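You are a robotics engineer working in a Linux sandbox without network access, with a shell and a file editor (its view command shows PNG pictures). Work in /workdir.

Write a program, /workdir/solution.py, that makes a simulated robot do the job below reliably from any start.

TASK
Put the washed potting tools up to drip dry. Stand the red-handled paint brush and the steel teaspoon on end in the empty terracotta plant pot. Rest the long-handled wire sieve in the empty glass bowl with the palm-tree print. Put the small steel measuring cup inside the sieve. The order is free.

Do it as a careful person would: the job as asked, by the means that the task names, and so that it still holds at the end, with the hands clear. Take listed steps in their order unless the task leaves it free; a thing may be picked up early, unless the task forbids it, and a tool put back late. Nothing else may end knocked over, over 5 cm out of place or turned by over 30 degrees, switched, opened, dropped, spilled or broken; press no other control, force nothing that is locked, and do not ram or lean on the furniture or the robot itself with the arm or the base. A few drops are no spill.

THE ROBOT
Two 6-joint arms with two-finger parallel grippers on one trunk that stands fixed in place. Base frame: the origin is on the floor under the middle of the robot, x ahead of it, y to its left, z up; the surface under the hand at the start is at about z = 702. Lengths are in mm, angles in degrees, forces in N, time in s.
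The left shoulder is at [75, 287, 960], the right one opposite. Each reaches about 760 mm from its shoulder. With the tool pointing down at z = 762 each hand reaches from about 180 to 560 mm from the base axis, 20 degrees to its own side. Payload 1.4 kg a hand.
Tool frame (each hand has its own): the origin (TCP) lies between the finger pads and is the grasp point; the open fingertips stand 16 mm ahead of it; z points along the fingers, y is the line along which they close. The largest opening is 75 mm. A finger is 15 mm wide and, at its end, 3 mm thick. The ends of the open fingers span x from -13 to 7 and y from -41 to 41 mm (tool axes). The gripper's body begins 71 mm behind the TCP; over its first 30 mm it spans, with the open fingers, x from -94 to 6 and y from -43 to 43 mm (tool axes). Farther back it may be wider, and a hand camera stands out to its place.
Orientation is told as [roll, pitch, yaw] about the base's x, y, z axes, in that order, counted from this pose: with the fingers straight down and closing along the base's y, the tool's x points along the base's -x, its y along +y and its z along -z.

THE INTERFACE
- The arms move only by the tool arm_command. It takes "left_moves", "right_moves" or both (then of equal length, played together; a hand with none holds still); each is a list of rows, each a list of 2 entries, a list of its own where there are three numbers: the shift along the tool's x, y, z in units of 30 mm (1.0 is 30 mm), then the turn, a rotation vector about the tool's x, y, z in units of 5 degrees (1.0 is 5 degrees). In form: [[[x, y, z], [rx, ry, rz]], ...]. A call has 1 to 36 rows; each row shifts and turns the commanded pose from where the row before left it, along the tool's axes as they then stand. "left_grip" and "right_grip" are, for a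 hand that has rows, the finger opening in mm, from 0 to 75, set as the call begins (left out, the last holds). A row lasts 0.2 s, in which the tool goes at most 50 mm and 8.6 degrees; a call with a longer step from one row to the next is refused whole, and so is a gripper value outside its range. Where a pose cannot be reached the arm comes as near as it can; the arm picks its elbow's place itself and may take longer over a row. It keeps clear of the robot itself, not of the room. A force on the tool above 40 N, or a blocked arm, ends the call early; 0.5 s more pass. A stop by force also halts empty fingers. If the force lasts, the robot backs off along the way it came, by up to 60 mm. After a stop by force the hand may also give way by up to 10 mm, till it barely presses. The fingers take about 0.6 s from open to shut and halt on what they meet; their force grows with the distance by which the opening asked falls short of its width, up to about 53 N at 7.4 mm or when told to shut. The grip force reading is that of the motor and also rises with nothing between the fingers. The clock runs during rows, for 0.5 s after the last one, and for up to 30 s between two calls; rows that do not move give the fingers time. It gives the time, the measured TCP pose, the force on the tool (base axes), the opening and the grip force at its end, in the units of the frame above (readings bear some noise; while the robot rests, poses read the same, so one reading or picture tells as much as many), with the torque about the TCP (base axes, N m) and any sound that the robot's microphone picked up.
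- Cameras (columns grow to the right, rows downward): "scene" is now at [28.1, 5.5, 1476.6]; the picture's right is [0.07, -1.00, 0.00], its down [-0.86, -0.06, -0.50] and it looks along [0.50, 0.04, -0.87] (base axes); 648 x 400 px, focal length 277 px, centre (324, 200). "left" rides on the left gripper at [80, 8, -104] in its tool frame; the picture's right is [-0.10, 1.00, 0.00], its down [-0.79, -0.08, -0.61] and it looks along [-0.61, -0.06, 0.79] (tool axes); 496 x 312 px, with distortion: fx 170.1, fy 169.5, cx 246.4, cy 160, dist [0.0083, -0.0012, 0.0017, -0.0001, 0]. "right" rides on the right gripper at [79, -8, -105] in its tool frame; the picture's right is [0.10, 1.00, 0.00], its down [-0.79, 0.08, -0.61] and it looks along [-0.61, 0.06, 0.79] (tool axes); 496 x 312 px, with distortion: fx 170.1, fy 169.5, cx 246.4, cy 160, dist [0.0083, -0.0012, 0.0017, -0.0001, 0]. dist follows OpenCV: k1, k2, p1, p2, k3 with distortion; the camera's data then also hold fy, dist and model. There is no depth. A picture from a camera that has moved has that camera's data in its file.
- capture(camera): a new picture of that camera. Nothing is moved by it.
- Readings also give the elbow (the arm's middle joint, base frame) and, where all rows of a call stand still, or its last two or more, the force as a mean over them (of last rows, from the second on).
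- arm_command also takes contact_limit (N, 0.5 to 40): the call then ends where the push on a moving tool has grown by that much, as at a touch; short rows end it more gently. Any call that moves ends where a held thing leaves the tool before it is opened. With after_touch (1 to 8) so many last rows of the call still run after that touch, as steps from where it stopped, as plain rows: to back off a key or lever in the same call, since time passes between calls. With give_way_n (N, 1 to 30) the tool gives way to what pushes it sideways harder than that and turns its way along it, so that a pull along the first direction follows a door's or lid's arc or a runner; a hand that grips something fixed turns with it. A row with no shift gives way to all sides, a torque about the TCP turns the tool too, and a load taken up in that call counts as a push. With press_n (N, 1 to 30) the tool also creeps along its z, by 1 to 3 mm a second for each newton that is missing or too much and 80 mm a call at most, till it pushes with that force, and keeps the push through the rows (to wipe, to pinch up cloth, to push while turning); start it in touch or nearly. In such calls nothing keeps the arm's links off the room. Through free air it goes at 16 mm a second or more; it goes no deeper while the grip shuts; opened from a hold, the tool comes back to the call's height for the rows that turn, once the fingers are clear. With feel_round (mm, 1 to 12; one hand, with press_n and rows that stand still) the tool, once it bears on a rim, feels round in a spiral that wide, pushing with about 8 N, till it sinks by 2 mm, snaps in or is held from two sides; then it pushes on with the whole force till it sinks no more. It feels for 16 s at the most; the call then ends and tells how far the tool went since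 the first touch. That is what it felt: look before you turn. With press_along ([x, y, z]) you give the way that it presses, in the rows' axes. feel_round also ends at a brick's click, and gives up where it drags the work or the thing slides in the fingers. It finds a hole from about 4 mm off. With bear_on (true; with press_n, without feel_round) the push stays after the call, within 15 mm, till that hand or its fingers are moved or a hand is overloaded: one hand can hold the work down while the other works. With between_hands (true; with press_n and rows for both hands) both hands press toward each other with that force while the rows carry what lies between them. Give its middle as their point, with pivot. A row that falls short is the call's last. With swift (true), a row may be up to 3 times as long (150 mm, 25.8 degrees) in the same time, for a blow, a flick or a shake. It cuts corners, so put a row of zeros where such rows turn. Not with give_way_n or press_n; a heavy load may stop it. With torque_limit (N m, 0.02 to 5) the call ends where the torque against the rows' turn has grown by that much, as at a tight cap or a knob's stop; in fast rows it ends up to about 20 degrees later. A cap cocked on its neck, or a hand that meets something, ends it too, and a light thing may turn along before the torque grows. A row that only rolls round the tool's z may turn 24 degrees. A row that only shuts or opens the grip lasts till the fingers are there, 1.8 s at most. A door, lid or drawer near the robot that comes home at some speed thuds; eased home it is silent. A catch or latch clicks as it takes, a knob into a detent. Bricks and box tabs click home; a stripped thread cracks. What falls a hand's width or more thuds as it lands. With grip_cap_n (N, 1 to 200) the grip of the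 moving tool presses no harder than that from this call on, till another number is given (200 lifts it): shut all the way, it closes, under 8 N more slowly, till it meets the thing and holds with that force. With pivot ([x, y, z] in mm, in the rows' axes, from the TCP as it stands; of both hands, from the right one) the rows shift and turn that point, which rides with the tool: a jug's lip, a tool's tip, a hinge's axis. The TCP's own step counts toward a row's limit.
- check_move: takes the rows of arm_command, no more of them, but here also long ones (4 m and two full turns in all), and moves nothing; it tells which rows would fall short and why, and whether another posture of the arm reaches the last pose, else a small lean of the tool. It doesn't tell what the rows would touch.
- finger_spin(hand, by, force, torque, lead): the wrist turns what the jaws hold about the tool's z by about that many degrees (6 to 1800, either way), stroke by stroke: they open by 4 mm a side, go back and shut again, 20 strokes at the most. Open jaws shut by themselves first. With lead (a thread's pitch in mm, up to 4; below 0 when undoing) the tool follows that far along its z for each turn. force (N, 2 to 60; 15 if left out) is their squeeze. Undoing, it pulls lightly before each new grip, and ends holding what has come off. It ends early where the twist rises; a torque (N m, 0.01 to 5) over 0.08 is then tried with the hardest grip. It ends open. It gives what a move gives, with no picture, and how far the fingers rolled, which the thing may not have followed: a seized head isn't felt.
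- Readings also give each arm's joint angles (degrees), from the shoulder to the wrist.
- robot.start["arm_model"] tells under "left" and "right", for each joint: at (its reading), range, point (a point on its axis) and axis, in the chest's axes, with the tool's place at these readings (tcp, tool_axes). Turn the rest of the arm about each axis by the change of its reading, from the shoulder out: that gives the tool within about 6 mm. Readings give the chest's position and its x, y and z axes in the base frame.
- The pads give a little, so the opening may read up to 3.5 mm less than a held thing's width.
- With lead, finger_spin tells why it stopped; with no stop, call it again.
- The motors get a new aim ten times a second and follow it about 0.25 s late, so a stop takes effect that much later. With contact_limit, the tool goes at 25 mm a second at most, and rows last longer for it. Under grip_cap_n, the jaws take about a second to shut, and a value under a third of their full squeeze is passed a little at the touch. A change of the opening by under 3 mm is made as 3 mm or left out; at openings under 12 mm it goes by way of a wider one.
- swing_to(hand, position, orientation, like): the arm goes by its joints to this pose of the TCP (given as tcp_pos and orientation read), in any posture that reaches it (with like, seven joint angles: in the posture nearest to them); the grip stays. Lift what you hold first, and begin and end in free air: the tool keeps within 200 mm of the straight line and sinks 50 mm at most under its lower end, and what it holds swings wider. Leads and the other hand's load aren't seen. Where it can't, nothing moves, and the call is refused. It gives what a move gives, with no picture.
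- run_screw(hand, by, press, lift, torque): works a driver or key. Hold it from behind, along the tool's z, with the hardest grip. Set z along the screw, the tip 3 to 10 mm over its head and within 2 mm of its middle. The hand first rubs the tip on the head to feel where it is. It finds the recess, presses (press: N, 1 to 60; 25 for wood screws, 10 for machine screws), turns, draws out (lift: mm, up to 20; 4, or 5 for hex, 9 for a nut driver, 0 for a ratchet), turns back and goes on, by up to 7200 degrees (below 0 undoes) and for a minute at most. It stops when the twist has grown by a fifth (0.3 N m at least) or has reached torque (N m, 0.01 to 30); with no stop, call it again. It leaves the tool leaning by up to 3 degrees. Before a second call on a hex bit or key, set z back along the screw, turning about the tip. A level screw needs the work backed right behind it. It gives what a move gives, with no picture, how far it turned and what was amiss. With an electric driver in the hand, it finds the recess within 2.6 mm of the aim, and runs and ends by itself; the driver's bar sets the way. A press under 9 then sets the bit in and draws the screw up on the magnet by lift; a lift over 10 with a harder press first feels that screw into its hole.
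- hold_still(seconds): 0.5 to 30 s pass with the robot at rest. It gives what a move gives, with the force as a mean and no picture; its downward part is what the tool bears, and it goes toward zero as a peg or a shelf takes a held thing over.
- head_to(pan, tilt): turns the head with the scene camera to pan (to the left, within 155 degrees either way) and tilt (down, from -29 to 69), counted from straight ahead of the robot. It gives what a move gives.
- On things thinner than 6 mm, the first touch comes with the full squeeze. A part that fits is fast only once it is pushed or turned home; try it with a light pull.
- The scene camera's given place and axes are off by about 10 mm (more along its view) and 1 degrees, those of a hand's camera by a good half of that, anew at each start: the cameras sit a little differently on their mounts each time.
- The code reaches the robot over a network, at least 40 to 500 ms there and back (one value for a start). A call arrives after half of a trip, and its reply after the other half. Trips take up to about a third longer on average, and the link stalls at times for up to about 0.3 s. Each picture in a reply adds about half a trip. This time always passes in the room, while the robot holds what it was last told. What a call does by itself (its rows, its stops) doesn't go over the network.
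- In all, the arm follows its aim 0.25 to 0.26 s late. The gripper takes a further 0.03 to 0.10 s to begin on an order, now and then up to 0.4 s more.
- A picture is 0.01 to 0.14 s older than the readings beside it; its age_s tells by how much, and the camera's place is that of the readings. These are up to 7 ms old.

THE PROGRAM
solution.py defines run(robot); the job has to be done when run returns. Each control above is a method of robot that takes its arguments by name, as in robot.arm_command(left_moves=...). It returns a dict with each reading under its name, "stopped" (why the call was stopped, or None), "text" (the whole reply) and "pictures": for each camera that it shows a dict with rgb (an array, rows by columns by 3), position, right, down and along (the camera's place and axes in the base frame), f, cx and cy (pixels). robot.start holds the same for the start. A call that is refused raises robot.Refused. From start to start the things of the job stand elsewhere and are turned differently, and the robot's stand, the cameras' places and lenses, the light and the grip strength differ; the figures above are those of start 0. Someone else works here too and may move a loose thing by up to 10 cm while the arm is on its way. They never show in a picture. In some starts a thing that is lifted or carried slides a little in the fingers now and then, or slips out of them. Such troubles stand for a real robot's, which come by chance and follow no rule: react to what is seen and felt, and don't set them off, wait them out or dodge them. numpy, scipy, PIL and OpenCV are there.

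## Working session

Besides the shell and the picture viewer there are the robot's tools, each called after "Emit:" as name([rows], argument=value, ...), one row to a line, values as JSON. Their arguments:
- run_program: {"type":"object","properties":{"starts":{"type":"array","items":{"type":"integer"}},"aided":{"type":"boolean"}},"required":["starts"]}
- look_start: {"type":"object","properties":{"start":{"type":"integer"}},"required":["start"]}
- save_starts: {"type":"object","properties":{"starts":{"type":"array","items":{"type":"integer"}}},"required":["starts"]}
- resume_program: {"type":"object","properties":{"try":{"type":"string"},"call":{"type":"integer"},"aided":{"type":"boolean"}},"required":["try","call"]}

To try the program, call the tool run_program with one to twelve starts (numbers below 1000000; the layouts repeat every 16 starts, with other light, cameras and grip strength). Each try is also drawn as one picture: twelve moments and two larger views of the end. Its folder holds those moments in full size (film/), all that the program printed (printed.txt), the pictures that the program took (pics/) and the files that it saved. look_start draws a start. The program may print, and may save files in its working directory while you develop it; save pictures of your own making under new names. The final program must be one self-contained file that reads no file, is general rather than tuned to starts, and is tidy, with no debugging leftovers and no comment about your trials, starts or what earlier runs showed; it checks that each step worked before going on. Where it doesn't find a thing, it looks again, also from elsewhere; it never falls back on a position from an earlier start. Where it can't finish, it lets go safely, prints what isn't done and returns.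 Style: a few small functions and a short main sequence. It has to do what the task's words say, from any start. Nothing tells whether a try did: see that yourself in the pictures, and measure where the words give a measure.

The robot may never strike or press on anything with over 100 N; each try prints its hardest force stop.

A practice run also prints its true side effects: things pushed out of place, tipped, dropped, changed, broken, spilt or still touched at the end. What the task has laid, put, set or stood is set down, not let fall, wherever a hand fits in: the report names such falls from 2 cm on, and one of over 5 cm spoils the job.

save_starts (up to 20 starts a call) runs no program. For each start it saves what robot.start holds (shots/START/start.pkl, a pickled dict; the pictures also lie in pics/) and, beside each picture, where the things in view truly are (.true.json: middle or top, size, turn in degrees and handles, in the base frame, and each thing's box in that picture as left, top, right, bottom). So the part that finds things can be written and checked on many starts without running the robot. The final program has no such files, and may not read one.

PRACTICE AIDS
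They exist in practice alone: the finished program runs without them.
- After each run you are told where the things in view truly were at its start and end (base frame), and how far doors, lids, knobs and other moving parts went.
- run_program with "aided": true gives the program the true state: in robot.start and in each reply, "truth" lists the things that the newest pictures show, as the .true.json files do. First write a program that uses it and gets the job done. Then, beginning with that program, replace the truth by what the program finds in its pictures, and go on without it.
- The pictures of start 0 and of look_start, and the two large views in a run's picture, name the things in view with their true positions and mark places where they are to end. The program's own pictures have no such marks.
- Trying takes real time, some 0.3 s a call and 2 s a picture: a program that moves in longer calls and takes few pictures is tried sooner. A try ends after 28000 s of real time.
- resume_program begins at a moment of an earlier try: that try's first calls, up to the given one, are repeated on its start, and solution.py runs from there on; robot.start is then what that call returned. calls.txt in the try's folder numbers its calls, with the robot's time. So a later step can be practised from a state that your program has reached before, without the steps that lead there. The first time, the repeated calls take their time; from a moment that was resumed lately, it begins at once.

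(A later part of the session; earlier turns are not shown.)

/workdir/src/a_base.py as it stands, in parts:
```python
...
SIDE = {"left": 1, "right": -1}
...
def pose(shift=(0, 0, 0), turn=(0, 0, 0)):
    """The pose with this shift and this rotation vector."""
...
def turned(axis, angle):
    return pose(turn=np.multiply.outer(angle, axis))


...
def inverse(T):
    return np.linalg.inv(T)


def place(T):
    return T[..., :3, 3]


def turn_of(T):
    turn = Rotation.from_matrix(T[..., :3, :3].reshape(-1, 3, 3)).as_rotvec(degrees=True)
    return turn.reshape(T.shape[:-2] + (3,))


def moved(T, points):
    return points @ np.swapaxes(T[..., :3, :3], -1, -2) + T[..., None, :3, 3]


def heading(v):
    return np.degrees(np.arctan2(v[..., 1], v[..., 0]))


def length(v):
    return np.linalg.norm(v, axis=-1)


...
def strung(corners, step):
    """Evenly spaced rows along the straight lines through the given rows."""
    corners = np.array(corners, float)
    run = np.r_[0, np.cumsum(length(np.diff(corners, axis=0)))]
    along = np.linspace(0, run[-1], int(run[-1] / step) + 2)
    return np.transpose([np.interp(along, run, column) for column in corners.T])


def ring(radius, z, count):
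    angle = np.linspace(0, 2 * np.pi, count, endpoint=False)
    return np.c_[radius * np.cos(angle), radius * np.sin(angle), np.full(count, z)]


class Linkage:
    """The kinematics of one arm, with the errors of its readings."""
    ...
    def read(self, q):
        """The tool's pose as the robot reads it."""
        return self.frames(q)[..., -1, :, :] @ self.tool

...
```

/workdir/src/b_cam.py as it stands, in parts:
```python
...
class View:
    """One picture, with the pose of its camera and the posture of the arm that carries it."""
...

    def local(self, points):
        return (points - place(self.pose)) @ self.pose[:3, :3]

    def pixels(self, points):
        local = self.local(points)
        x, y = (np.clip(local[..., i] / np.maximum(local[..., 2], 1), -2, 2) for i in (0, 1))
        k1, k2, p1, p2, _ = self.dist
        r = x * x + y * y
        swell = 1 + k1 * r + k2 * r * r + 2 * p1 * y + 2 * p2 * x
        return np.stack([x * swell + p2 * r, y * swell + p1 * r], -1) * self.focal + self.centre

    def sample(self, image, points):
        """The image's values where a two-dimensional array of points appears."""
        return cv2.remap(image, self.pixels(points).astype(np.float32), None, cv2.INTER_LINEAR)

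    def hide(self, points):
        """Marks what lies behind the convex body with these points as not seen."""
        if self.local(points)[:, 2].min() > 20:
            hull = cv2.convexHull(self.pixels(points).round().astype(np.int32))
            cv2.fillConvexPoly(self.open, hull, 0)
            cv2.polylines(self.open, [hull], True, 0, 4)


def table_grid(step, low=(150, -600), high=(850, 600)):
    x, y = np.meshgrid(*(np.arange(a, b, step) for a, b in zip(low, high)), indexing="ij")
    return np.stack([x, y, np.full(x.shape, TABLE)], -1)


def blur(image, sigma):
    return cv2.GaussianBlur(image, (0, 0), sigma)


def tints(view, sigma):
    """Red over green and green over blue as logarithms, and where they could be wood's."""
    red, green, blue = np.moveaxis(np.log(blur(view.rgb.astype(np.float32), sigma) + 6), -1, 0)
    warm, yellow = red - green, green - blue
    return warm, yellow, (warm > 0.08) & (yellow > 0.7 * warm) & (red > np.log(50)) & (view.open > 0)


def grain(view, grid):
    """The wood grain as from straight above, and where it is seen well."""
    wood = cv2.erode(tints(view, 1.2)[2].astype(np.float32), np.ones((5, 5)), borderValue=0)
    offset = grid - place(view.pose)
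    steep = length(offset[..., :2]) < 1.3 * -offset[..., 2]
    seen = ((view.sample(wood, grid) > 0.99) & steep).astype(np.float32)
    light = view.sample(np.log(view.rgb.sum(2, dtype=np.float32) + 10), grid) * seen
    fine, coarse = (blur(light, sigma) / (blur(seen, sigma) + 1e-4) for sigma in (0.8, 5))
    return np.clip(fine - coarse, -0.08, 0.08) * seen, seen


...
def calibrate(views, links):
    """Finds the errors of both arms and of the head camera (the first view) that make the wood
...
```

```bash
cd /workdir && cat > dev/ds.py <<'EOF'
import pickle, sys, os, time, glob
def build(parts=('a_base','b_cam','c_things','d_arm','e_plan')):
    src=''
    for p in parts:
        f='/workdir/src/%s.py'%p
        if os.path.exists(f): exec(compile(open(f).read(),f,'exec'),G)
G={}
build()
globals().update({k:v for k,v in G.items() if not k.startswith('__')})
NAMES={'brush':'paint brush','pot':'clay plant pot','spoon':'teaspoon','cup':'measuring cup','sieve':'sieve','bowl':'medium palm-print bowl'}
def mkview(d):
    v=View.__new__(View); v.__dict__.update(d); return v
def raw(s):
    f=glob.glob('/workdir/runs/00[45]_start%d/log.pkl'%s)[0]
    out,start=pickle.load(open(f,'rb'))
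    return [mkview(d) for d,_ in out],[t for _,t in out],start
def load(s,redo=False):
    c='/workdir/dev/cache_%d.pkl'%s
    views,truths,start=raw(s)
    links={h:Linkage(start,h) for h in SIDE}
    if redo or not os.path.exists(c):
        t=time.process_time()
        head,good=calibrate(views[:-1],links)
        views[-1].pose=views[-1].given@head
        print(s,'cal %.1fs'%(time.process_time()-t),good)
        pickle.dump(([v.pose for v in views],{h:l.errors for h,l in links.items()}),open(c,'wb'))
    P,E=pickle.load(open(c,'rb'))
    for v,p in zip(views,P): v.pose=p
    for h in links: links[h].errors=E[h]
    tr=[{t['name']:t for t in truths[i]} for i in (0,-1)]
    return views,links,[{k:T.get(n) for k,n in NAMES.items()} for T in tr],tr,start
if __name__=='__main__':
    np.set_printoptions(precision=1,suppress=True,linewidth=200)
    for s in map(int,sys.argv[1:]):
        v,l,*_=load(s,True)
        for h in l: print('  ',h,l[h].errors)
EOF
export OMP_NUM_THREADS=1 OPENBLAS_NUM_THREADS=1; (python dev/ds.py 16 17 18 19 20 21 > /tmp/a.txt 2>&1 &) ; python dev/ds.py 22 23 24 25 26 27; sleep 5; cat /tmp/a.txt
```

```text
22 cal 7.3s [316  96  67  54 220 110  57  52  87  90 130 152 109]
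   left [-0.6 -0.5  0.7  0.7 -0.2  1.   0.5  3.2 -3.6 -3.2 -0.9  1.7 -0.   0.   0.1]
   right [ 0.8 -0.6  0.4 -2.2  0.  -1.2 -6.3  2.1 -1.2  2.3  1.2 -6.2  0.2  0.1 -0.1]
23 cal 7.6s [346  87 106  38 223 140 137  60  69  92 186 217 159]
   left [ -0.3   0.1  -0.4  -3.1   0.6   1.1 -13.5   2.4   3.9   0.5  -0.8  -7.8   0.    0.3   0.1]
   right [-0.2  0.2  0.5 -1.5  1.8 -1.8 -2.1  4.8  3.6 -2.2  4.9 -2.6  0.3 -0.1 -0.1]
24 cal 6.9s [430 106 104  56 291 117 169 124  61 133 265 262 150]
   left [ 0.5 -0.2  0.3 -0.7  2.9  0.2 -4.1 -2.7 -0.5 -0.5 -4.3 -4.5  0.1  0.1  0.1]
   right [-0.6 -0.4  0.4 -1.1 -1.7 -0.6 -2.6  0.9 -7.2 -3.1  0.2  6.9  0.1 -0.2 -0.1]
25 cal 7.5s [320  93  72  51 198  85 109  74 113 128 140 160  95]
   left [-0.2 -0.2  0.5  1.3 -0.9 -4.7  4.  -0.4 -1.5 -4.  -0.3 -1.8  0.  -0.4  0.2]
   right [-0.4 -0.8  0.6 -1.4 -0.6  0.3 -7.1  2.  -3.  -2.6  3.6 -2.   0.3 -0.1  0. ]
26 cal 6.7s [280  89 118  96 256 114 138  50  91 100 117 163 112]
   left [-0.3 -0.   0.1 -1.3 -2.9  1.8 -4.6  3.  -2.2 -1.7 -0.4 -1.  -0.2  0.5  0.3]
   right [-0.2 -0.1  1.3  0.3  0.4 -4.   2.8 -0.5  1.4 -4.2 -1.  -4.4  0.4  0.3  0.1]
27 cal 6.4s [473 132  40  15 305  99 166 198 120 125 206 207 142]
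   left [-0.8  0.4  0.3  2.2 -0.6  1.3 10.6  3.4  3.2  3.2 -2.3 -5.8  0.4  0.4  0.1]
   right [ 0.2  0.2 -0.1 -3.1  0.6  1.1 -8.8  1.5 -4.2 -0.9  3.4  7.6  0.1  0.1  0.2]
16 cal 7.2s [358 115  69  45 254 114 137  77  28  85 107 148 149]
   left [ 0.   0.3 -0.2 -1.6  0.6 -0.  -7.5 -6.   2.9 -3.3  5.9 -2.  -0.2  0.2  0.3]
   right [ 0.8 -0.2  0.9  0.9  3.6 -2.4  5.7 -0.6  0.4  1.   3.5 -7.3  0.2  0.2 -0.1]
17 cal 7.8s [362 109  57  45 241 154 145  98 107 146 157 246 187]
   left [-0.2  0.8  0.5  4.2  1.8 -2.8  7.4  0.6  3.9 -3.9 -3.  -6.7 -0.3 -0.6 -0.1]
   right [ 0.6 -0.8  1.  -1.9  0.6  1.3 -6.9  1.1 -2.3  5.4  2.3  1.9 -0.   0.  -0.1]
18 cal 6.2s [314  76  79  52 200  70  94  62  83 112  91 149 126]
   left [-0.3 -0.8  0.8 -1.4 -0.3  2.   0.4  1.9 -3.5  2.7 -0.7  3.1  0.4  0.3 -0. ]
   right [-0.2  0.3  0.7 -1.7 -0.6  1.9  0.1 -1.1  3.   5.8 -5.  -6.5  0.3  0.1  0. ]
19 cal 7.3s [395 105  96  72 340 169 184 136  57 156 213 192 149]
   left [  0.3  -0.8   0.5  -5.5   0.    1.  -18.3  -0.   -4.9   0.2  -6.2  -4.1  -0.3   0.1  -0. ]
   right [-1.2 -0.2  1.3  2.9 -1.4  1.8 14.3  1.1 -0.4  4.5 -0.5 -8.6  0.5 -0.2 -0.2]
20 cal 5.7s [271  81  65  39 245 102  68  64  80  96 124 183 146]
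   left [-0.2 -0.6  0.9 -0.8  0.9  2.4  2.8 -1.   0.1  1.  -1.7 -6.  -0.2  0.2 -0. ]
   right [  0.3  -0.8   0.9  -2.8   1.2  -0.1  -3.9   2.5  -1.1  -2.9  -4.4 -10.3  -0.1  -0.1   0. ]
21 cal 6.6s [473 158 171 108 348 175 183 124 110 147 273 266 214]
   left [  0.7   0.2   0.1   3.1   2.2   0.8  -0.4   1.2   2.4  -7.3  -0.2 -10.2   0.2  -0.2   0. ]
   right [-1.4 -1.   1.8  2.6 -3.4  1.3  4.1 -0.  -6.7  6.3  0.3 -0.6  0.1  0.1 -0.1]
```

```bash
cd /workdir && cat > dev/mont.py <<'EOF'
from ds import *
s=int(sys.argv[1]); views,links,T,tr,start=load(s)
ims=[v.rgb for v in views[1:13]]
M=np.vstack([np.hstack(ims[i:i+3]) for i in range(0,12,3)])
cv2.imwrite('/tmp/m.png',M[...,::-1]); cv2.imwrite('/tmp/s.png',cv2.resize(views[0].rgb,None,fx=2,fy=2,interpolation=cv2.INTER_CUBIC)[...,::-1])
for k,t in T[0].items(): print(k,t)
EOF
cd dev && python mont.py 17
```

```text
brush {'name': 'paint brush', 'centre': [340.0, -254.0, 710.0], 'size': [220.0, 51.0, 17.0], 'yaw': 110.0, 'tilt': 0, 'foot_top_z': [702.0, 719.0], 'handles': [[362.0, -315.0, 710.0]]}
pot {'name': 'clay plant pot', 'centre': [497.0, -283.0, 759.0], 'size': [125.0, 125.0, 115.0], 'yaw': 5.0, 'tilt': 0, 'foot_top_z': [702.0, 817.0]}
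spoon {'name': 'teaspoon', 'centre': [447.0, -49.0, 709.0], 'size': [140.0, 29.0, 14.0], 'yaw': 85.0, 'tilt': 0, 'foot_top_z': [702.0, 716.0], 'handles': [[445.0, -68.0, 709.0]]}
cup {'name': 'measuring cup', 'centre': [302.0, -24.0, 728.0], 'size': [165.0, 78.0, 52.0], 'yaw': -83.0, 'tilt': 0, 'foot_top_z': [702.0, 754.0], 'handles': [[308.0, -72.0, 752.0]]}
sieve {'name': 'sieve', 'centre': [389.0, 197.0, 748.0], 'size': [347.0, 170.0, 93.0], 'yaw': -171.0, 'tilt': 0, 'foot_top_z': [702.0, 795.0], 'handles': [[282.0, 180.0, 763.0]]}
bowl {'name': 'medium palm-print bowl', 'centre': [570.0, -50.0, 742.0], 'size': [170.0, 170.0, 81.0], 'yaw': -90.0, 'tilt': 0, 'foot_top_z': [702.0, 783.0]}
```

View /tmp/m.png

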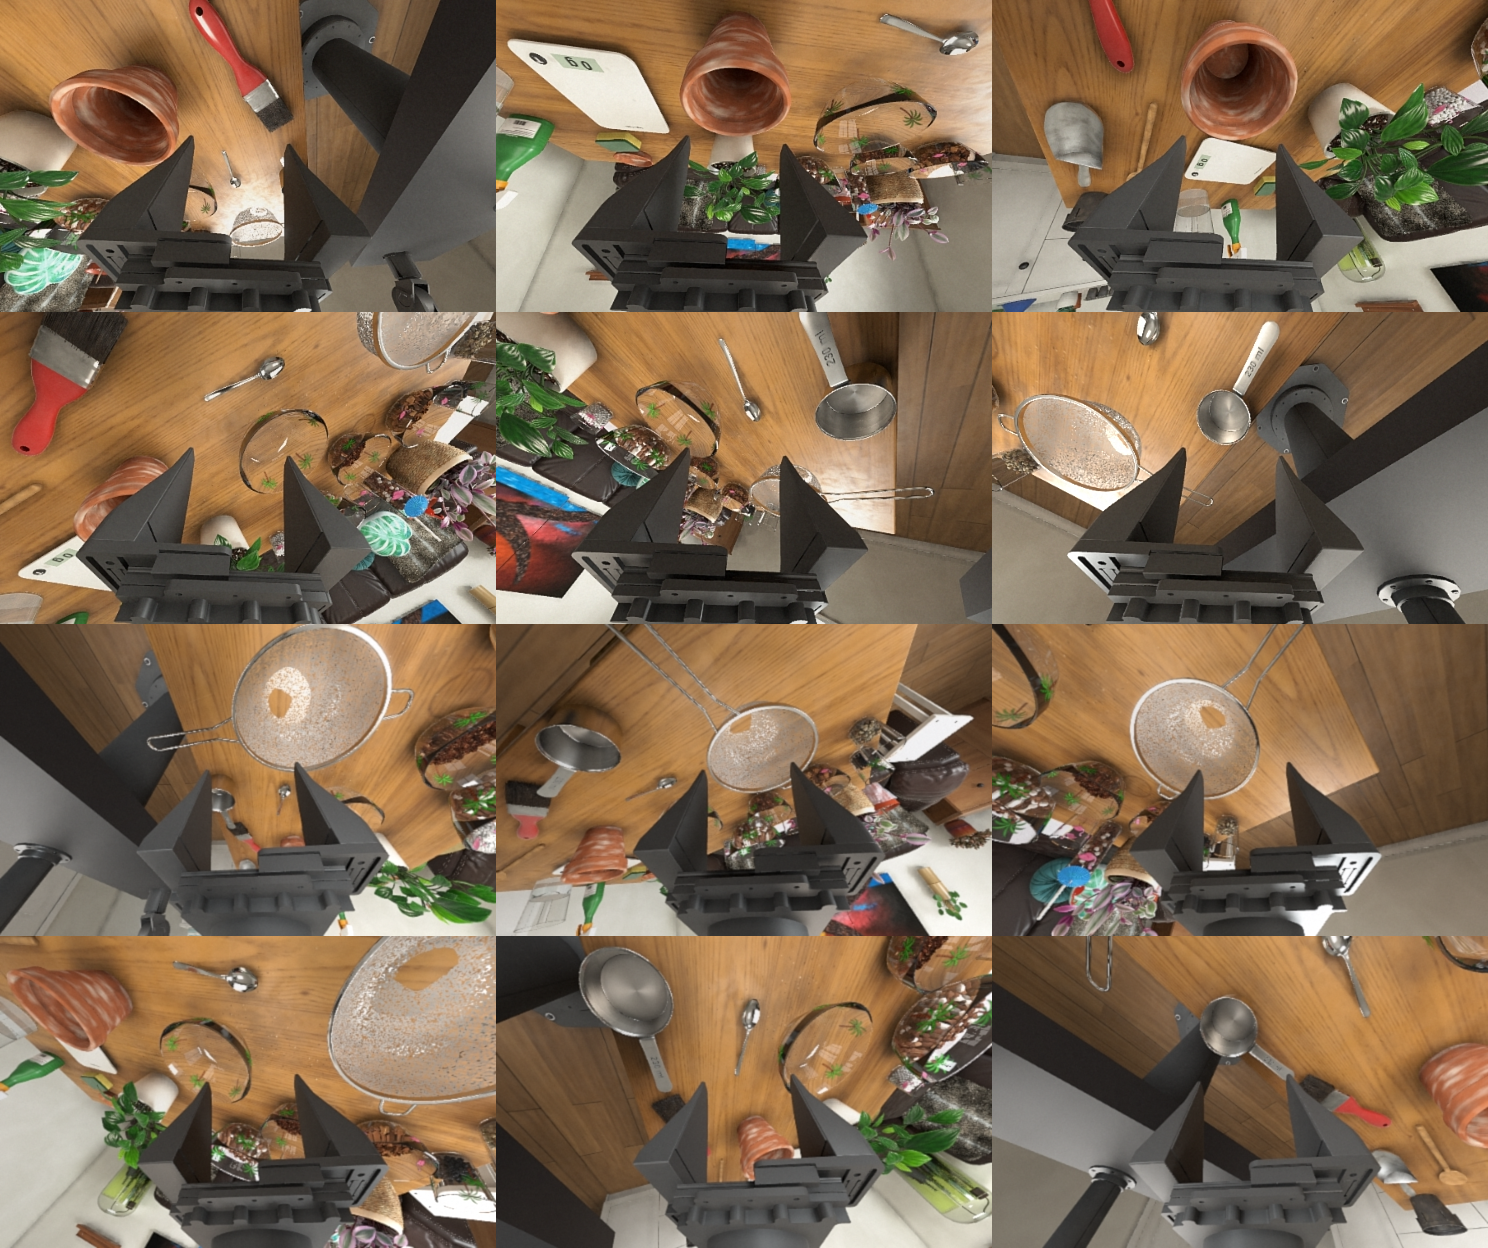

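View /tmp/s.png

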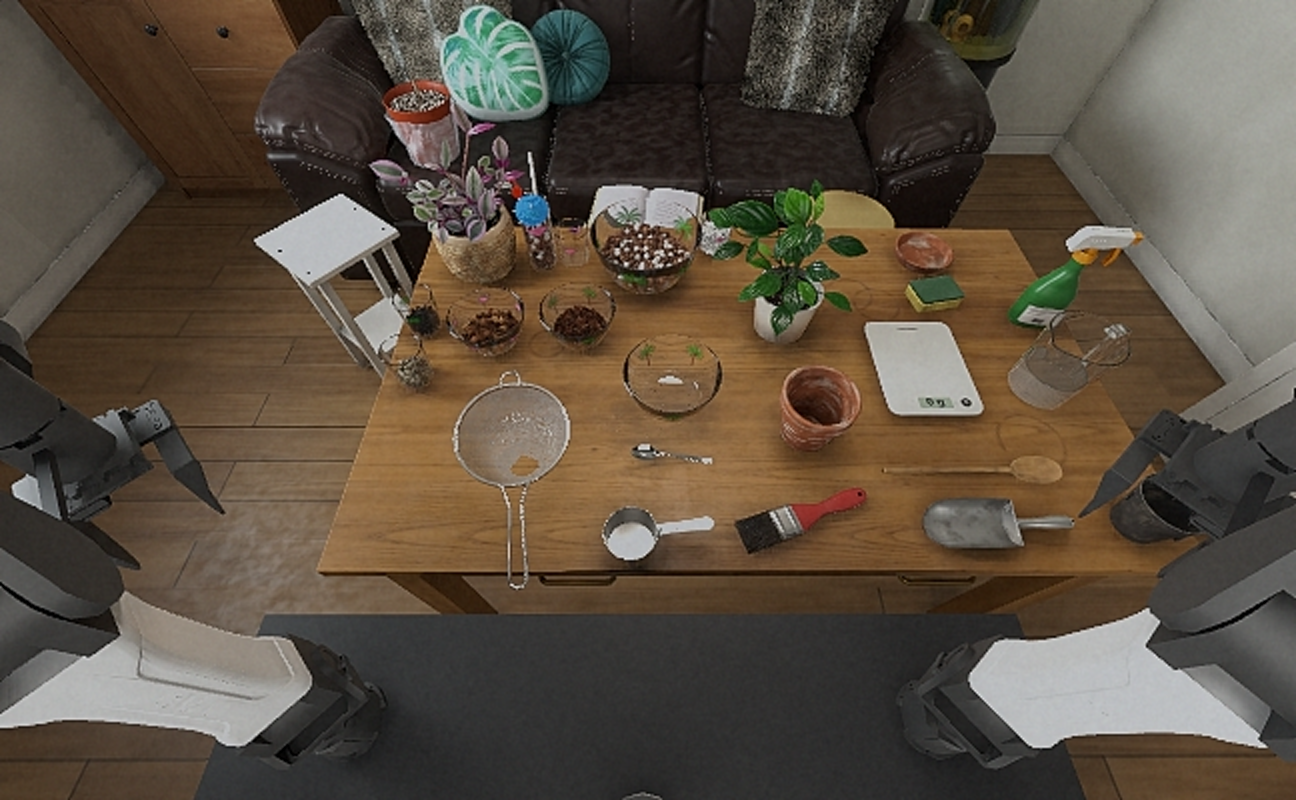

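```bash
cd /workdir/dev && cat > mont2.py <<'EOF'
from ds import *
ims=[]
for s in range(16,28):
    views,links,T,tr,start=load(s)
    ims.append(cv2.resize(views[0].rgb[125:315,150:530],None,fx=1.4,fy=1.4,interpolation=cv2.INTER_CUBIC))
M=np.vstack([np.hstack(ims[i:i+3]) for i in range(0,12,3)])
cv2.imwrite('/tmp/m.png',M[...,::-1])
EOF
python mont2.py
```

```text
(no output)
```

View /tmp/m.png

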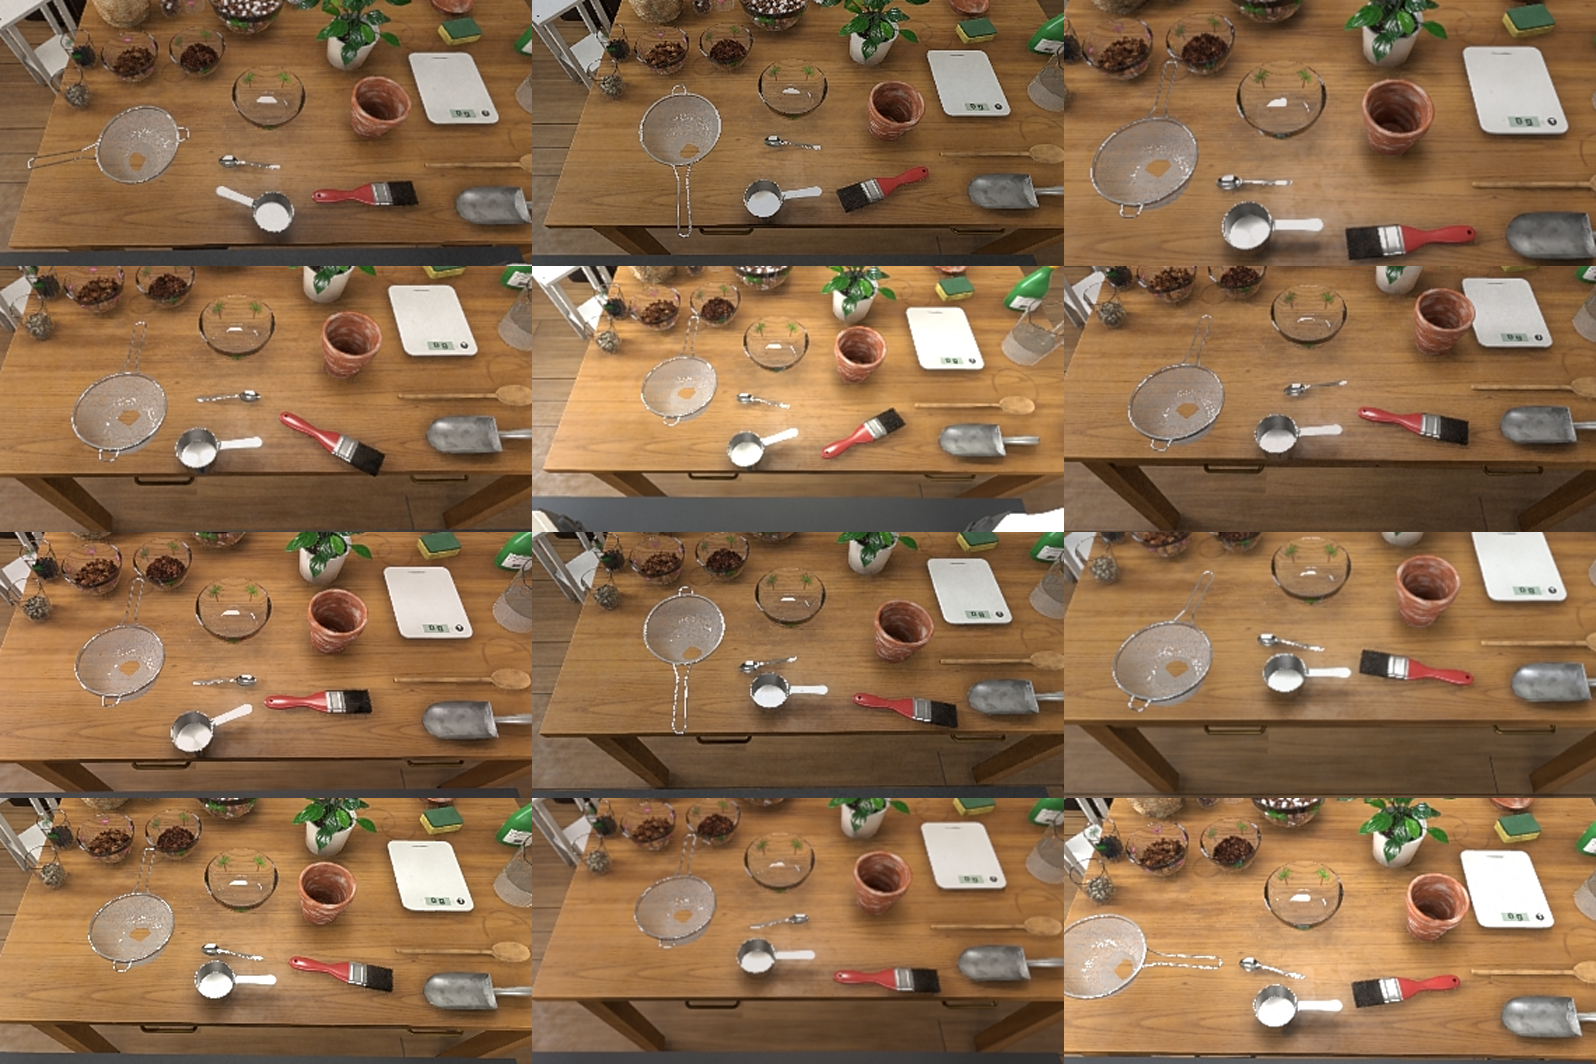

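```bash
cd /workdir && python - <<'EOF'
s=open('src/b_cam.py').read()
old=s[s.index("    def local(self, points):"):s.index("    def hide(self, points):")]
new='''    def local(self, points):
        return (points - place(self.pose)) @ self.pose[:3, :3]

    def pixels(self, local):
        """Where points, given in the camera's frame, appear."""
        depth = np.maximum(local[..., 2], 1)
        x, y = (np.clip(local[..., i] / depth, -2, 2) for i in (0, 1))
        if self.dist.any():
            k1, k2, p1, p2, _ = self.dist.tolist()
            r = x * x + y * y
            swell = 1 + r * (k1 + k2 * r) + 2 * p1 * y + 2 * p2 * x
            x, y = x * swell + p2 * r, y * swell + p1 * r
        return [(v * f + c).astype(np.float32) for v, f, c in zip((x, y), self.focal.tolist(), self.centre.tolist())]

    def sample(self, image, local):
        """The image's values at a two-dimensional array of points; NaN outside the picture."""
        return cv2.remap(image, *self.pixels(local), cv2.INTER_LINEAR, borderValue=np.nan)

'''
s=s.replace(old,new)
s=s.replace('''        if self.local(points)[:, 2].min() > 20:
            hull = cv2.convexHull(self.pixels(points).round().astype(np.int32))
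''','''        local = self.local(points)
        if local[:, 2].min() > 20:
            hull = cv2.convexHull(np.stack(self.pixels(local), -1).round().astype(np.int32))
''')
s=s.replace('''    seen = ((view.sample(wood, grid) > 0.99) & steep).astype(np.float32)
    light = view.sample(np.log(view.rgb.sum(2, dtype=np.float32) + 10), grid) * seen
''','''    seen = ((view.sample(wood, view.local(grid)) > 0.99) & steep).astype(np.float32)
    light = np.nan_to_num(view.sample(np.log(view.rgb.sum(2, dtype=np.float32) + 10), view.local(grid))) * seen
''')
open('src/b_cam.py','w').write(s)
EOF
cat > src/c_things.py <<'EOF'


# ------------------------------------------------------------------ things

def cues(view):
    """Maps in which each kind of thing stands out from wood by about 1; NaN where hidden."""
    warm, yellow, _ = tints(view, 0.6)
    light = np.log(view.rgb.sum(2, dtype=np.float32) + 30)
    odd = np.abs(blur(light, 0.5) - cv2.medianBlur(light, 5))
    maps = {"red": (warm - 0.6 * yellow) / 0.8, "clay": np.minimum(warm - 0.6 * yellow, 0.4) / 0.3,
            "steel": -(warm + yellow) / 0.7, "dark": -blur(light, 0.6), "line": blur(odd, 0.8) / 0.1}
    return {name: np.where(view.open > 0, m, np.nan).astype(np.float32) for name, m in maps.items()}


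def edge(cue, half, inner=-2.0, outer=2.5):
    """Pairs of points on both sides of an outline, given by its left half from back to front.
    The cue is stronger at the first point of each pair."""
    line = strung(half, 6)
    out = np.cross(Z, np.gradient(line, axis=0))
    pairs = line[:, None] + (out / length(out)[:, None])[:, None] * [[inner], [outer]]
    pairs[:, 0, 1] = np.maximum(pairs[:, 0, 1], 0)
    return [(cue, np.r_[pairs, pairs * [1, -1, 1]])]


def wire(cue, half, gap=4.5):
    return edge(cue, half, 0, gap) + edge(cue, half, 0, -gap)


def arc(radius, z):
    return ring(radius, z, 48)[24::-1]


BRUSH_HANDLE = [(-111, 0, 9), (-108, 8, 9), (-100, 13, 9), (-85, 14.5, 9), (-70, 13.5, 9), (-50, 11, 9),
                (-33, 9.5, 9), (-20, 12, 9), (-5, 19, 9), (8, 23.5, 9), (16, 24, 12), (16, 0, 15)]
BRISTLES = [(55, 0, 15), (55, 25, 12), (110, 25.5, 9), (110, 0, 9)]
SPOON = [(-68, 0, 2), (-65, 5, 2), (-45, 4.5, 4), (-5, 3, 8), (20, 2.3, 11), (27, 5, 10), (36, 11.5, 10),
         (48, 14, 10), (60, 11.5, 11), (69, 6, 12), (72, 0, 12)]
CUP_HANDLE = [(43, 8.5, 51), (116, 10.3, 51), (123, 6.5, 51), (125, 0, 51)]
SIEVE_HANDLE = [(88, 18, 78), (120, 9.3, 77), (230, 11.3, 77), (237, 7, 77), (239, 0, 77)]
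SIEVE_EAR = [(-111, 0, 80), (-107, 12, 80), (-88, 16, 80)]


class Thing:
    def __init__(self, name, edges, rest=np.eye(4), yaws=36):
        self.name, self.edges, self.rest, self.yaws = name, edges, rest, yaws


def models():
    return {
        "pot": Thing("plant pot", edge("clay", arc(61, 113), -3, 3) + edge("clay", arc(40, 1), -3, 3), yaws=1),
        "bowl": Thing("glass bowl", edge("line", arc(83, 80), 0, 8) + edge("line", arc(83, 80), 0, -22), yaws=1),
        "brush": Thing("brush", edge("red", BRUSH_HANDLE) + edge("dark", BRISTLES)),
        "spoon": Thing("teaspoon", edge("steel", SPOON)),
        "cup": Thing("measuring cup", edge("steel", arc(40, 51)[:-2]) + edge("steel", CUP_HANDLE)),
        "sieve": Thing("sieve", edge("steel", arc(84, 80), 0, 5) + wire("line", arc(84, 80))
                       + wire("steel", SIEVE_HANDLE) + wire("line", SIEVE_HANDLE) + wire("steel", SIEVE_EAR),
                       rest=pose(80 * Z) @ turned(Y, 5.5) @ pose(-80 * Z)),
    }


def agreement(thing, poses, views, every=1):
    """For each pose: how well the thing's edges show in the views, and how much of them is in sight."""
    score, sight = np.zeros((2, len(poses)))
    for view in views:
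        local = (inverse(view.pose) @ poses).astype(np.float32)
        for cue, pairs in thing.edges:
            points = pairs[::every].reshape(-1, 3).astype(np.float32)
            values = view.sample(view.cues[cue], moved(local, points))
            contrast = np.tanh(2 * (values[:, ::2] - values[:, 1::2]))
            score += np.nansum(contrast, 1)
            sight += np.isfinite(contrast).sum(1)
    count = sum(len(pairs[::every]) for _, pairs in thing.edges)
    return score / count, sight / count


def best_fit(thing, views, guesses, spread):
    """Improves the best guesses by ever smaller random steps (spread: shift and turn, in the
    guesses' frames).  Gives the best pose and its quality, from 0 to 1."""
    random = np.random.default_rng(0)
    poses = guesses
    for keep, tries, scale, every in ((300, 20, 1, 4), (60, 30, 0.6, 3), (10, 60, 0.35, 2), (3, 80, 0.2, 1), (1, 150, 0.08, 1)):
        score = np.concatenate([agreement(thing, poses[i:i + 4000] @ thing.rest, views, every)[0] for i in range(0, len(poses), 4000)])
        poses = poses[np.argsort(-score)[:keep]]
        steps = random.normal(size=(len(poses), tries, 6)) * spread * scale
        steps[:, 0] = 0
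        poses = (poses[:, None] @ pose(steps[..., :3], steps[..., 3:])).reshape(-1, 4, 4)
    score, sight = agreement(thing, poses @ thing.rest, views)
    best = score.argmax()
    return poses[best] @ thing.rest, score[best] / max(sight[best], 0.3)


def on_table(thing, low=(200, -420), high=(780, 480), step=7):
    spots = pose(table_grid(step, low, high).reshape(-1, 1, 3))
    return (spots @ turned(Z, np.linspace(0, 360, thing.yaws, endpoint=False))).reshape(-1, 4, 4)
EOF
cat > dev/tfind.py <<'EOF'
from ds import *
np.set_printoptions(precision=1,suppress=True,linewidth=200)
OFF={'cup':-43,'sieve':-65+7.7*-1}
def tpose(k,t):
    return pose([t['centre'][0],t['centre'][1],702])@turned(Z,t['yaw'])@pose([OFF.get(k,0),0,0])
if __name__=='__main__':
  M=models()
  for s in map(int,sys.argv[1:]):
    views,links,T,tr,start=load(s)
    for v in views: v.cues=cues(v)
    line='%d'%s
    for k,th in M.items():
        t0=time.process_time()
        P,q=best_fit(th,views[:1],on_table(th),[4,4,0,0,0,5])
        t1=time.process_time()
        G0=P@inverse(th.rest)
        gs=G0@pose(*np.split(np.random.normal(size=(1500,6))*[6,6,0,0,0,4],2,1))
        P2,q2=best_fit(th,views[:-1],gs[:1000],[2,2,0,0,0,2])
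        t2=time.process_time()
        tp=tpose(k,T[0][k])
        f=lambda P:'%4.0f %4.0f %4.0f'%(*(place(P)-place(tp))[:2],0 if th.yaws==1 else (heading(P[:3,0])-T[0][k]['yaw']+180)%360-180)
        print(s,'%6s'%k,f(P),'q%.2f'%q,'|',f(P2),'q%.2f'%q2,' t %.1f %.1f'%(t1-t0,t2-t1))
EOF
cd dev; export OMP_NUM_THREADS=1 OPENBLAS_NUM_THREADS=1; (python tfind.py 16 17 18 > /tmp/a.txt 2>&1 &) ; python tfind.py 22 23 24; sleep 3; cat /tmp/a.txt
```

```text
22    pot  262  -73    0 q0.43 |  264  -72    0 q0.16  t 0.0 0.3
22   bowl -141  234    0 q0.69 | -139  234    0 q0.36  t 0.1 0.6
22  brush   -1    8    0 q0.72 |   -0    8    1 q0.76  t 0.7 0.3
22  spoon -178  144 -178 q0.51 | -178  143 -178 q0.13  t 0.4 0.2
22    cup   -3    5    1 q0.61 |   -2    4    1 q0.70  t 0.6 0.3
22  sieve   -5    7    0 q0.34 |    1    5    1 q0.28  t 3.1 1.6
23    pot   11   -8    0 q0.35 |    1    0    0 q0.30  t 0.0 0.3
23   bowl    0   -1    0 q0.69 |    1   -1    0 q0.41  t 0.1 0.5
23  brush   -1   -1    0 q0.67 |    1   -1    0 q0.66  t 0.6 0.2
23  spoon -177   76  163 q0.55 | -175   75  166 q0.12  t 0.3 0.2
23    cup    0   -0    1 q0.51 |    2   -1   -0 q0.75  t 0.6 0.3
23  sieve    2    7    1 q0.37 |   -4   -1   -1 q0.22  t 2.5 1.4
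24    pot    6   -3    0 q0.39 |    3   -2    0 q0.36  t 0.0 0.3
24   bowl   -6    1    0 q0.68 |   -4    1    0 q0.45  t 0.0 0.4
24  brush   -5   -1   -0 q0.68 |   -3   -1    0 q0.69  t 0.5 0.2
24  spoon   -3   -2   -2 q0.48 |   -2   -1   -1 q0.62  t 0.3 0.1
24    cup   -4   -0    1 q0.53 |   -2    0    0 q0.79  t 0.4 0.2
24  sieve   -5    1    0 q0.25 |    1   -0    0 q0.26  t 2.3 1.4
16    pot  254  -72    0 q0.40 |  256  -75    0 q0.20  t 0.0 0.3
16   bowl   -4   -7    0 q0.72 |   -3   -6    0 q0.45  t 0.0 0.4
16  brush   -4   -6   -0 q0.70 |   -3   -5   -0 q0.74  t 0.5 0.2
16  spoon   -2  -11   -1 q0.43 |   -2   -9   -0 q0.63  t 0.3 0.1
16    cup   -3   -5   -2 q0.50 |   -2   -6   -1 q0.73  t 0.5 0.3
16  sieve    1    7  110 q0.25 |   -0    7  110 q0.11  t 3.1 1.4
17    pot  280  -66    0 q0.44 |  287  -61    0 q0.18  t 0.1 0.3
17   bowl  -10    6    0 q0.71 |   -8    7    0 q0.50  t 0.1 0.5
17  brush   -4    1    0 q0.74 |   -4    1    0 q0.62  t 0.6 0.2
17  spoon -212  187    8 q0.55 | -211  188    9 q0.17  t 0.3 0.1
17    cup   -8    3    1 q0.60 |   -8    2    1 q0.72  t 0.5 0.2
17  sieve  -10    8    1 q0.41 |   -9    5    0 q0.28  t 2.5 1.6
18    pot   10   -2    0 q0.43 |   10   -3    0 q0.35  t 0.0 0.3
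18   bowl   -0    0    0 q0.63 |    1    0    0 q0.40  t 0.1 0.6
18  brush    2   -2    0 q0.80 |    2   -1    0 q0.64  t 0.6 0.3
18  spoon    2   -2   -1 q0.54 |    3   -2   -0 q0.62  t 0.4 0.2
18    cup  -15 -525    0 q0.59 |  -13 -527   -1 q0.50  t 0.6 0.3
18  sieve   -0    2   -0 q0.27 |    8    1   -0 q0.28  t 2.6 1.3
```

```bash
cd /workdir && python - <<'EOF'
s=open('src/c_things.py').read()
a=s.index("def cues(view):"); b=s.index("def edge(")
s=s[:a]+'''def cues(view):
    """Maps that are 0 on bare wood and 1 on each kind of surface; NaN where the robot hides it."""
    warm, yellow, wood = tints(view, 0.6)
    warm, yellow = (tint - np.median(np.r_[tint[wood], [usual] * 999]) for tint, usual in ((warm, 0.38), (yellow, 0.58)))
    light = np.log(view.rgb.sum(2, dtype=np.float32) + 30)
    odd = np.abs(blur(light, 0.5) - cv2.medianBlur(light, 5))
    red = warm - 0.6 * yellow
    maps = {"red": red / 0.7 - 0.3, "clay": red / 0.3 - 0.2, "steel": -(warm + yellow) / 0.8,
            "dark": np.median(light) - blur(light, 0.6), "line": blur(odd, 0.8) / 0.15}
    return {name: np.where(view.open > 0, m.clip(0, 1), np.nan).astype(np.float32) for name, m in maps.items()}


'''+s[b:]
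s=s.replace("contrast = np.tanh(2 * (values[:, ::2] - values[:, 1::2]))","contrast = values[:, ::2] - values[:, 1::2]")
open('src/c_things.py','w').write(s)
EOF
cat > dev/vcue.py <<'EOF'
from ds import *
s=int(sys.argv[1]); views,links,T,tr,start=load(s)
rows=[]
for i in map(int,sys.argv[2:]):
    v=views[i]; c=cues(v)
    ims=[v.rgb]+[np.dstack([np.nan_to_num(c[k],nan=.5)*255 for k in ks]).astype(np.uint8) for ks in (('clay','steel','steel'),('line','line','line'))]
    if i==0: ims=[cv2.resize(m[100:346,140:532],(496,312)) for m in ims]
    rows.append(np.hstack(ims))
cv2.imwrite('/tmp/m.png',np.vstack(rows)[...,::-1])
EOF
cd dev; python vcue.py 22 0 4 5 8
```

```text
(no output)
```

View /tmp/m.png

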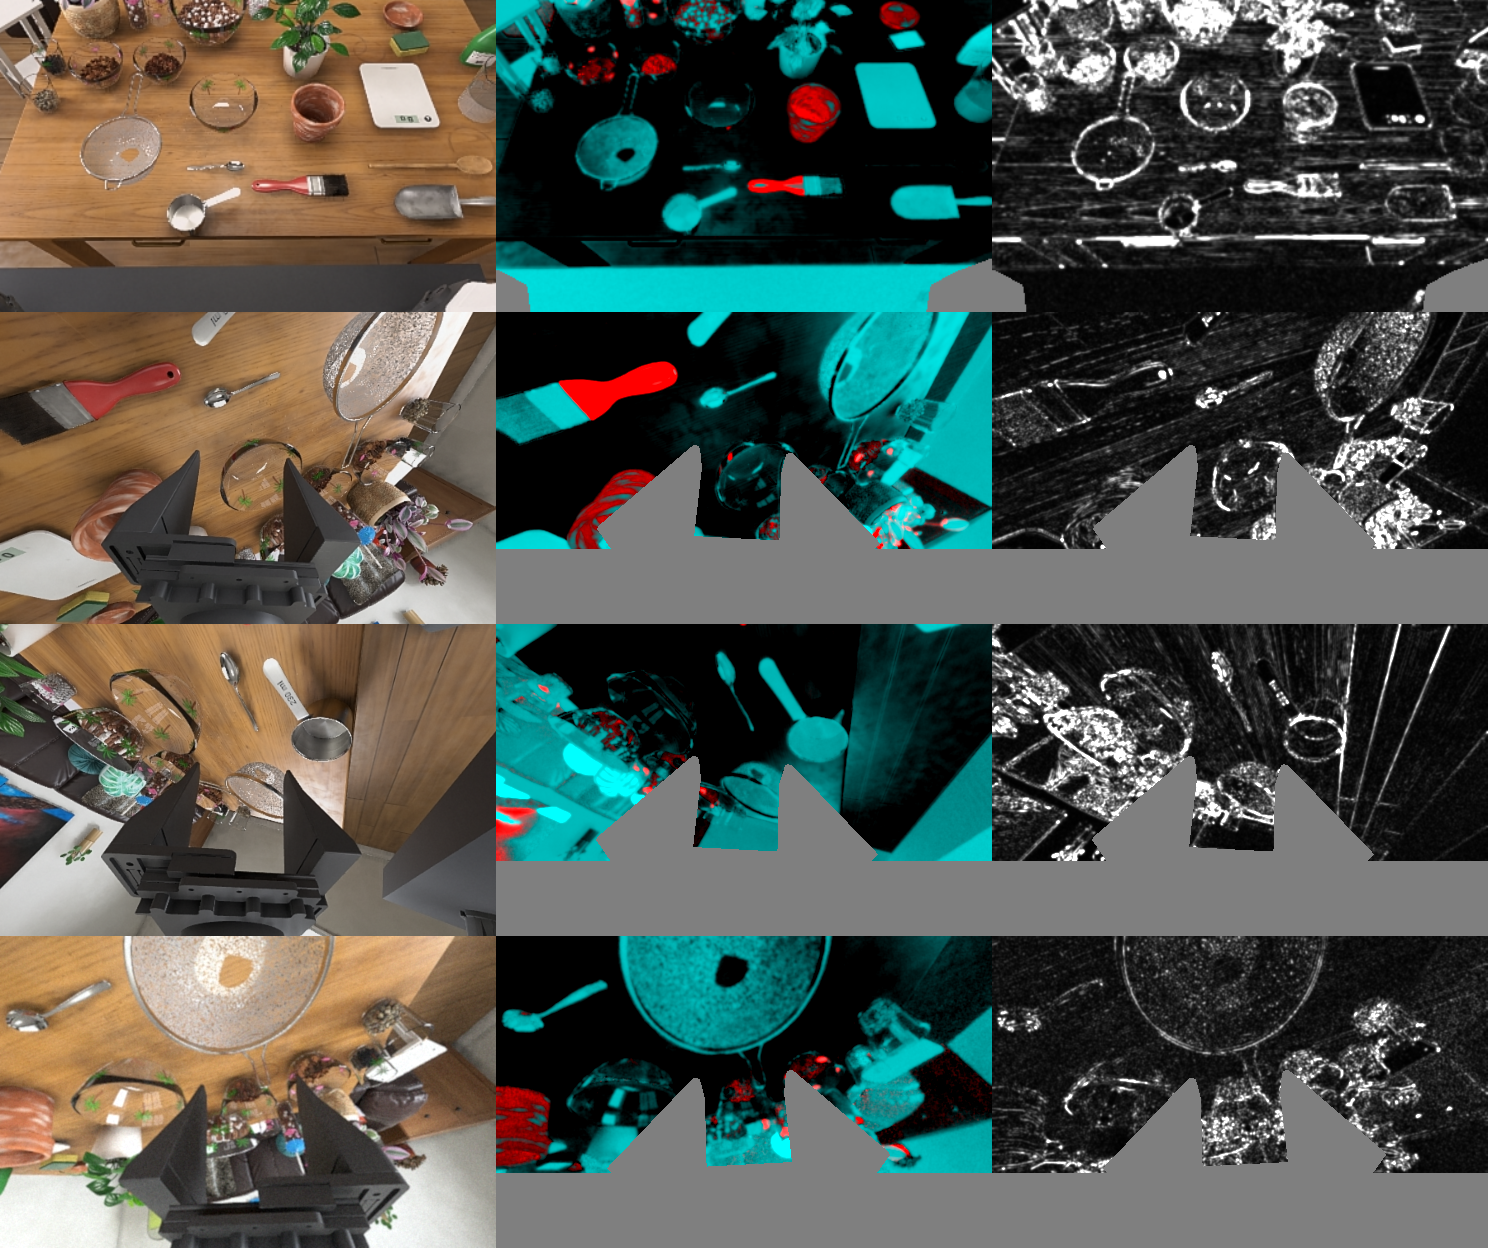

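```bash
cd /workdir && python - <<'EOF'
s=open('src/c_things.py').read()
s=s.replace("odd = np.abs(blur(light, 0.5) - cv2.medianBlur(light, 5))","odd = np.abs(blur(light, 0.5) - cv2.medianBlur(np.uint8(light * 37), 9 if view.hand else 5) / np.float32(37))")
s=s.replace('''blur(odd, 0.8) / 0.15''','''blur(odd, 0.7) / 0.2 - 0.1''')
open('src/c_things.py','w').write(s)
EOF
cat > dev/tune.py <<'EOF'
from tfind import *
D={}
for s in range(16,28):
    views,links,T,tr,start=load(s)
    for v in views: v.cues=cues(v)
    D[s]=views,T
def local(th,k,views,T,shift=(0,0)):
    tp=pose([*shift,0])@tpose(k,T[k])
    gs=tp@pose(*np.split(np.random.normal(size=(300,6))*[5,5,0,0,0,1.5],2,1))
    P=gs
    for keep,tries,sc in ((5,30,.5),(2,40,.2),(1,40,.08)):
        sco=agreement(th,P@th.rest,views)[0]; P=P[np.argsort(-sco)[:keep]]
        st=np.random.normal(size=(keep,tries,6))*[4,4,0,0,0,2]*sc; st[:,0]=0
        P=(P[:,None]@pose(st[...,:3],st[...,3:])).reshape(-1,4,4)
    a,b=agreement(th,P@th.rest,views); i=a.argmax()
    return P[i],tp,a[i]/b[i]
M=models(); gauge={}; POSE={}
for s,(views,T) in D.items():
    r=[local(M[k],k,views[:-1],T[0]) for k in ('brush','spoon','cup')]
    for k,x in zip(('brush','spoon','cup'),r): POSE[s,k]=x[0]
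    gauge[s]=np.mean([place(a)-place(b) for a,b,_ in r],0)[:2]
def test(k,th,label='',sel=slice(0,-1)):
    E=[];Q=[]
    for s,(views,T) in D.items():
        if k=='pot' and s==26: continue
        P,tp,q=local(th,k,views[sel],T[0],gauge[s]); POSE[s,k]=P
        d=inverse(tp)@P
        E.append([*((place(P)-place(tp))[:2] if th.yaws==1 else place(d)[:2]),0 if th.yaws==1 else turn_of(d)[2]]); Q.append(q)
    E=np.array(E); print(k,label,'mean',E.mean(0),'sd',E.std(0),'max',np.abs(E).max(0),'q %.2f min %.2f'%(np.mean(Q),min(Q)))
if __name__=='__main__':
    for k,th in M.items(): test(k,th); test(k,th,'scene',slice(0,1))
    def scan(k,cue,f,A,B):
        R=np.zeros((len(A),len(B)))
        for s,(views,T) in D.items():
            if k=='pot' and s==26: continue
            tp=pose([*gauge[s],0])@tpose(k,T[0][k])@M[k].rest
            for i,a in enumerate(A):
                for j,b in enumerate(B):
                    x,y=agreement(Thing('',f(a,b)),tp[None],views[:-1]); R[i,j]+=x[0]/y[0]/.12
        print(k,cue,'cols',B)
        for a,r in zip(A,R): print(a,r.round().astype(int))
    scan('pot','rim',lambda r,z:edge('clay',arc(r,z),-2,2),[57,59,61,63,65],[100,105,110,113,116,120])
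    scan('pot','base',lambda r,z:edge('clay',arc(r,z),-2,2),[36,38,40,42,44,46],[0,3,6,10])
    scan('pot','inner',lambda r,z:edge('dark',arc(r,z),-2,2),[48,50,52,54,56],[105,110,113,116,120])
    scan('bowl','line',lambda r,z:wire('line',arc(r,z),6),[77,80,82,84,86],[65,70,75,78,81,84])
    scan('sieve','rim',lambda r,z:edge('steel',arc(r,z),-2,2),[81,83,85,87,89],[74,77,80,83,86])
    scan('sieve','rimline',lambda r,z:wire('line',arc(r,z),4),[81,83,85,87,89],[74,77,80,83,86])
EOF
cd dev; python tune.py
```

```text
pot  mean [ 2.5 -1.5  0. ] sd [2.  1.7 0. ] max [5.4 5.  0. ] q 0.17 min 0.15
pot scene mean [ 3.7 -1.4  0. ] sd [6.  2.8 0. ] max [11.4  5.8  0. ] q 0.16 min 0.13
bowl  mean [-2.1  1.   0. ] sd [2. 2. 0.] max [6.9 4.5 0. ] q 0.32 min 0.27
bowl scene mean [-3.1  1.2  0. ] sd [1.5 2.  0. ] max [6.1 4.6 0. ] q 0.44 min 0.38
brush  mean [-1.4 -0.6  0.1] sd [0.8 1.  0.4] max [3.1 2.1 0.8] q 0.47 min 0.42
brush scene mean [-1.5 -0.9  0. ] sd [1.  1.2 0.4] max [3.5 2.5 0.6] q 0.43 min 0.34
spoon  mean [-0.9  0.1  0.2] sd [1.  0.6 0.4] max [2.2 1.  1.1] q 0.35 min 0.30
spoon scene mean [-1.6  0.1 -0.3] sd [1.9 0.6 1.5] max [4.2 1.4 2.4] q 0.22 min 0.16
cup  mean [ 0.4 -0.1  0.1] sd [1.  0.8 0.5] max [2.  1.7 1.1] q 0.45 min 0.40
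cup scene mean [ 0.  -0.8  0.5] sd [1.  1.1 0.9] max [1.5 2.2 1.6] q 0.27 min 0.25
sieve  mean [11.2 -1.3 -0.1] sd [2.7 2.3 1. ] max [15.3  4.6  2.5] q 0.14 min 0.10
sieve scene mean [ 5.5 -0.9 -0.2] sd [2.4 3.5 0.7] max [9.3 8.7 1.4] q 0.14 min 0.09
pot rim cols [100, 105, 110, 113, 116, 120]
57 [ 2  2  4  9 14 13]
59 [ 5  4  5  8 11 11]
61 [7 7 7 8 8 8]
63 [8 9 9 8 5 4]
65 [ 7  9 10  7  3  2]
pot base cols [0, 3, 6, 10]
36 [8 5 2 0]
38 [11 10  8  3]
40 [10 13 12  9]
42 [ 7 11 13 13]
44 [ 4  7 10 12]
46 [2 4 6 9]
pot inner cols [105, 110, 113, 116, 120]
48 [7 7 3 2 2]
50 [5 9 7 4 2]
52 [ 3  8 10  8  3]
54 [ 1  5 10 12  5]
56 [ 1  3  7 10  7]
bowl line cols [65, 70, 75, 78, 81, 84]
77 [10  7 -3 -6 -3 -1]
80 [ 9 16 14 10 10 10]
82 [ 4 13 21 20 15 12]
84 [-1  6 19 21 14  8]
86 [-3 -1 10 12  7  1]
sieve rim cols [74, 77, 80, 83, 86]
81 [3 3 3 3 3]
83 [4 3 3 4 3]
85 [4 3 4 4 4]
87 [4 4 5 4 4]
89 [4 5 5 4 4]
sieve rimline cols [74, 77, 80, 83, 86]
81 [0 1 2 2 2]
83 [0 0 1 2 2]
85 [ 0 -1  0  1  1]
87 [ 0 -2  0  0 -1]
89 [-1 -1  0 -1  0]
```

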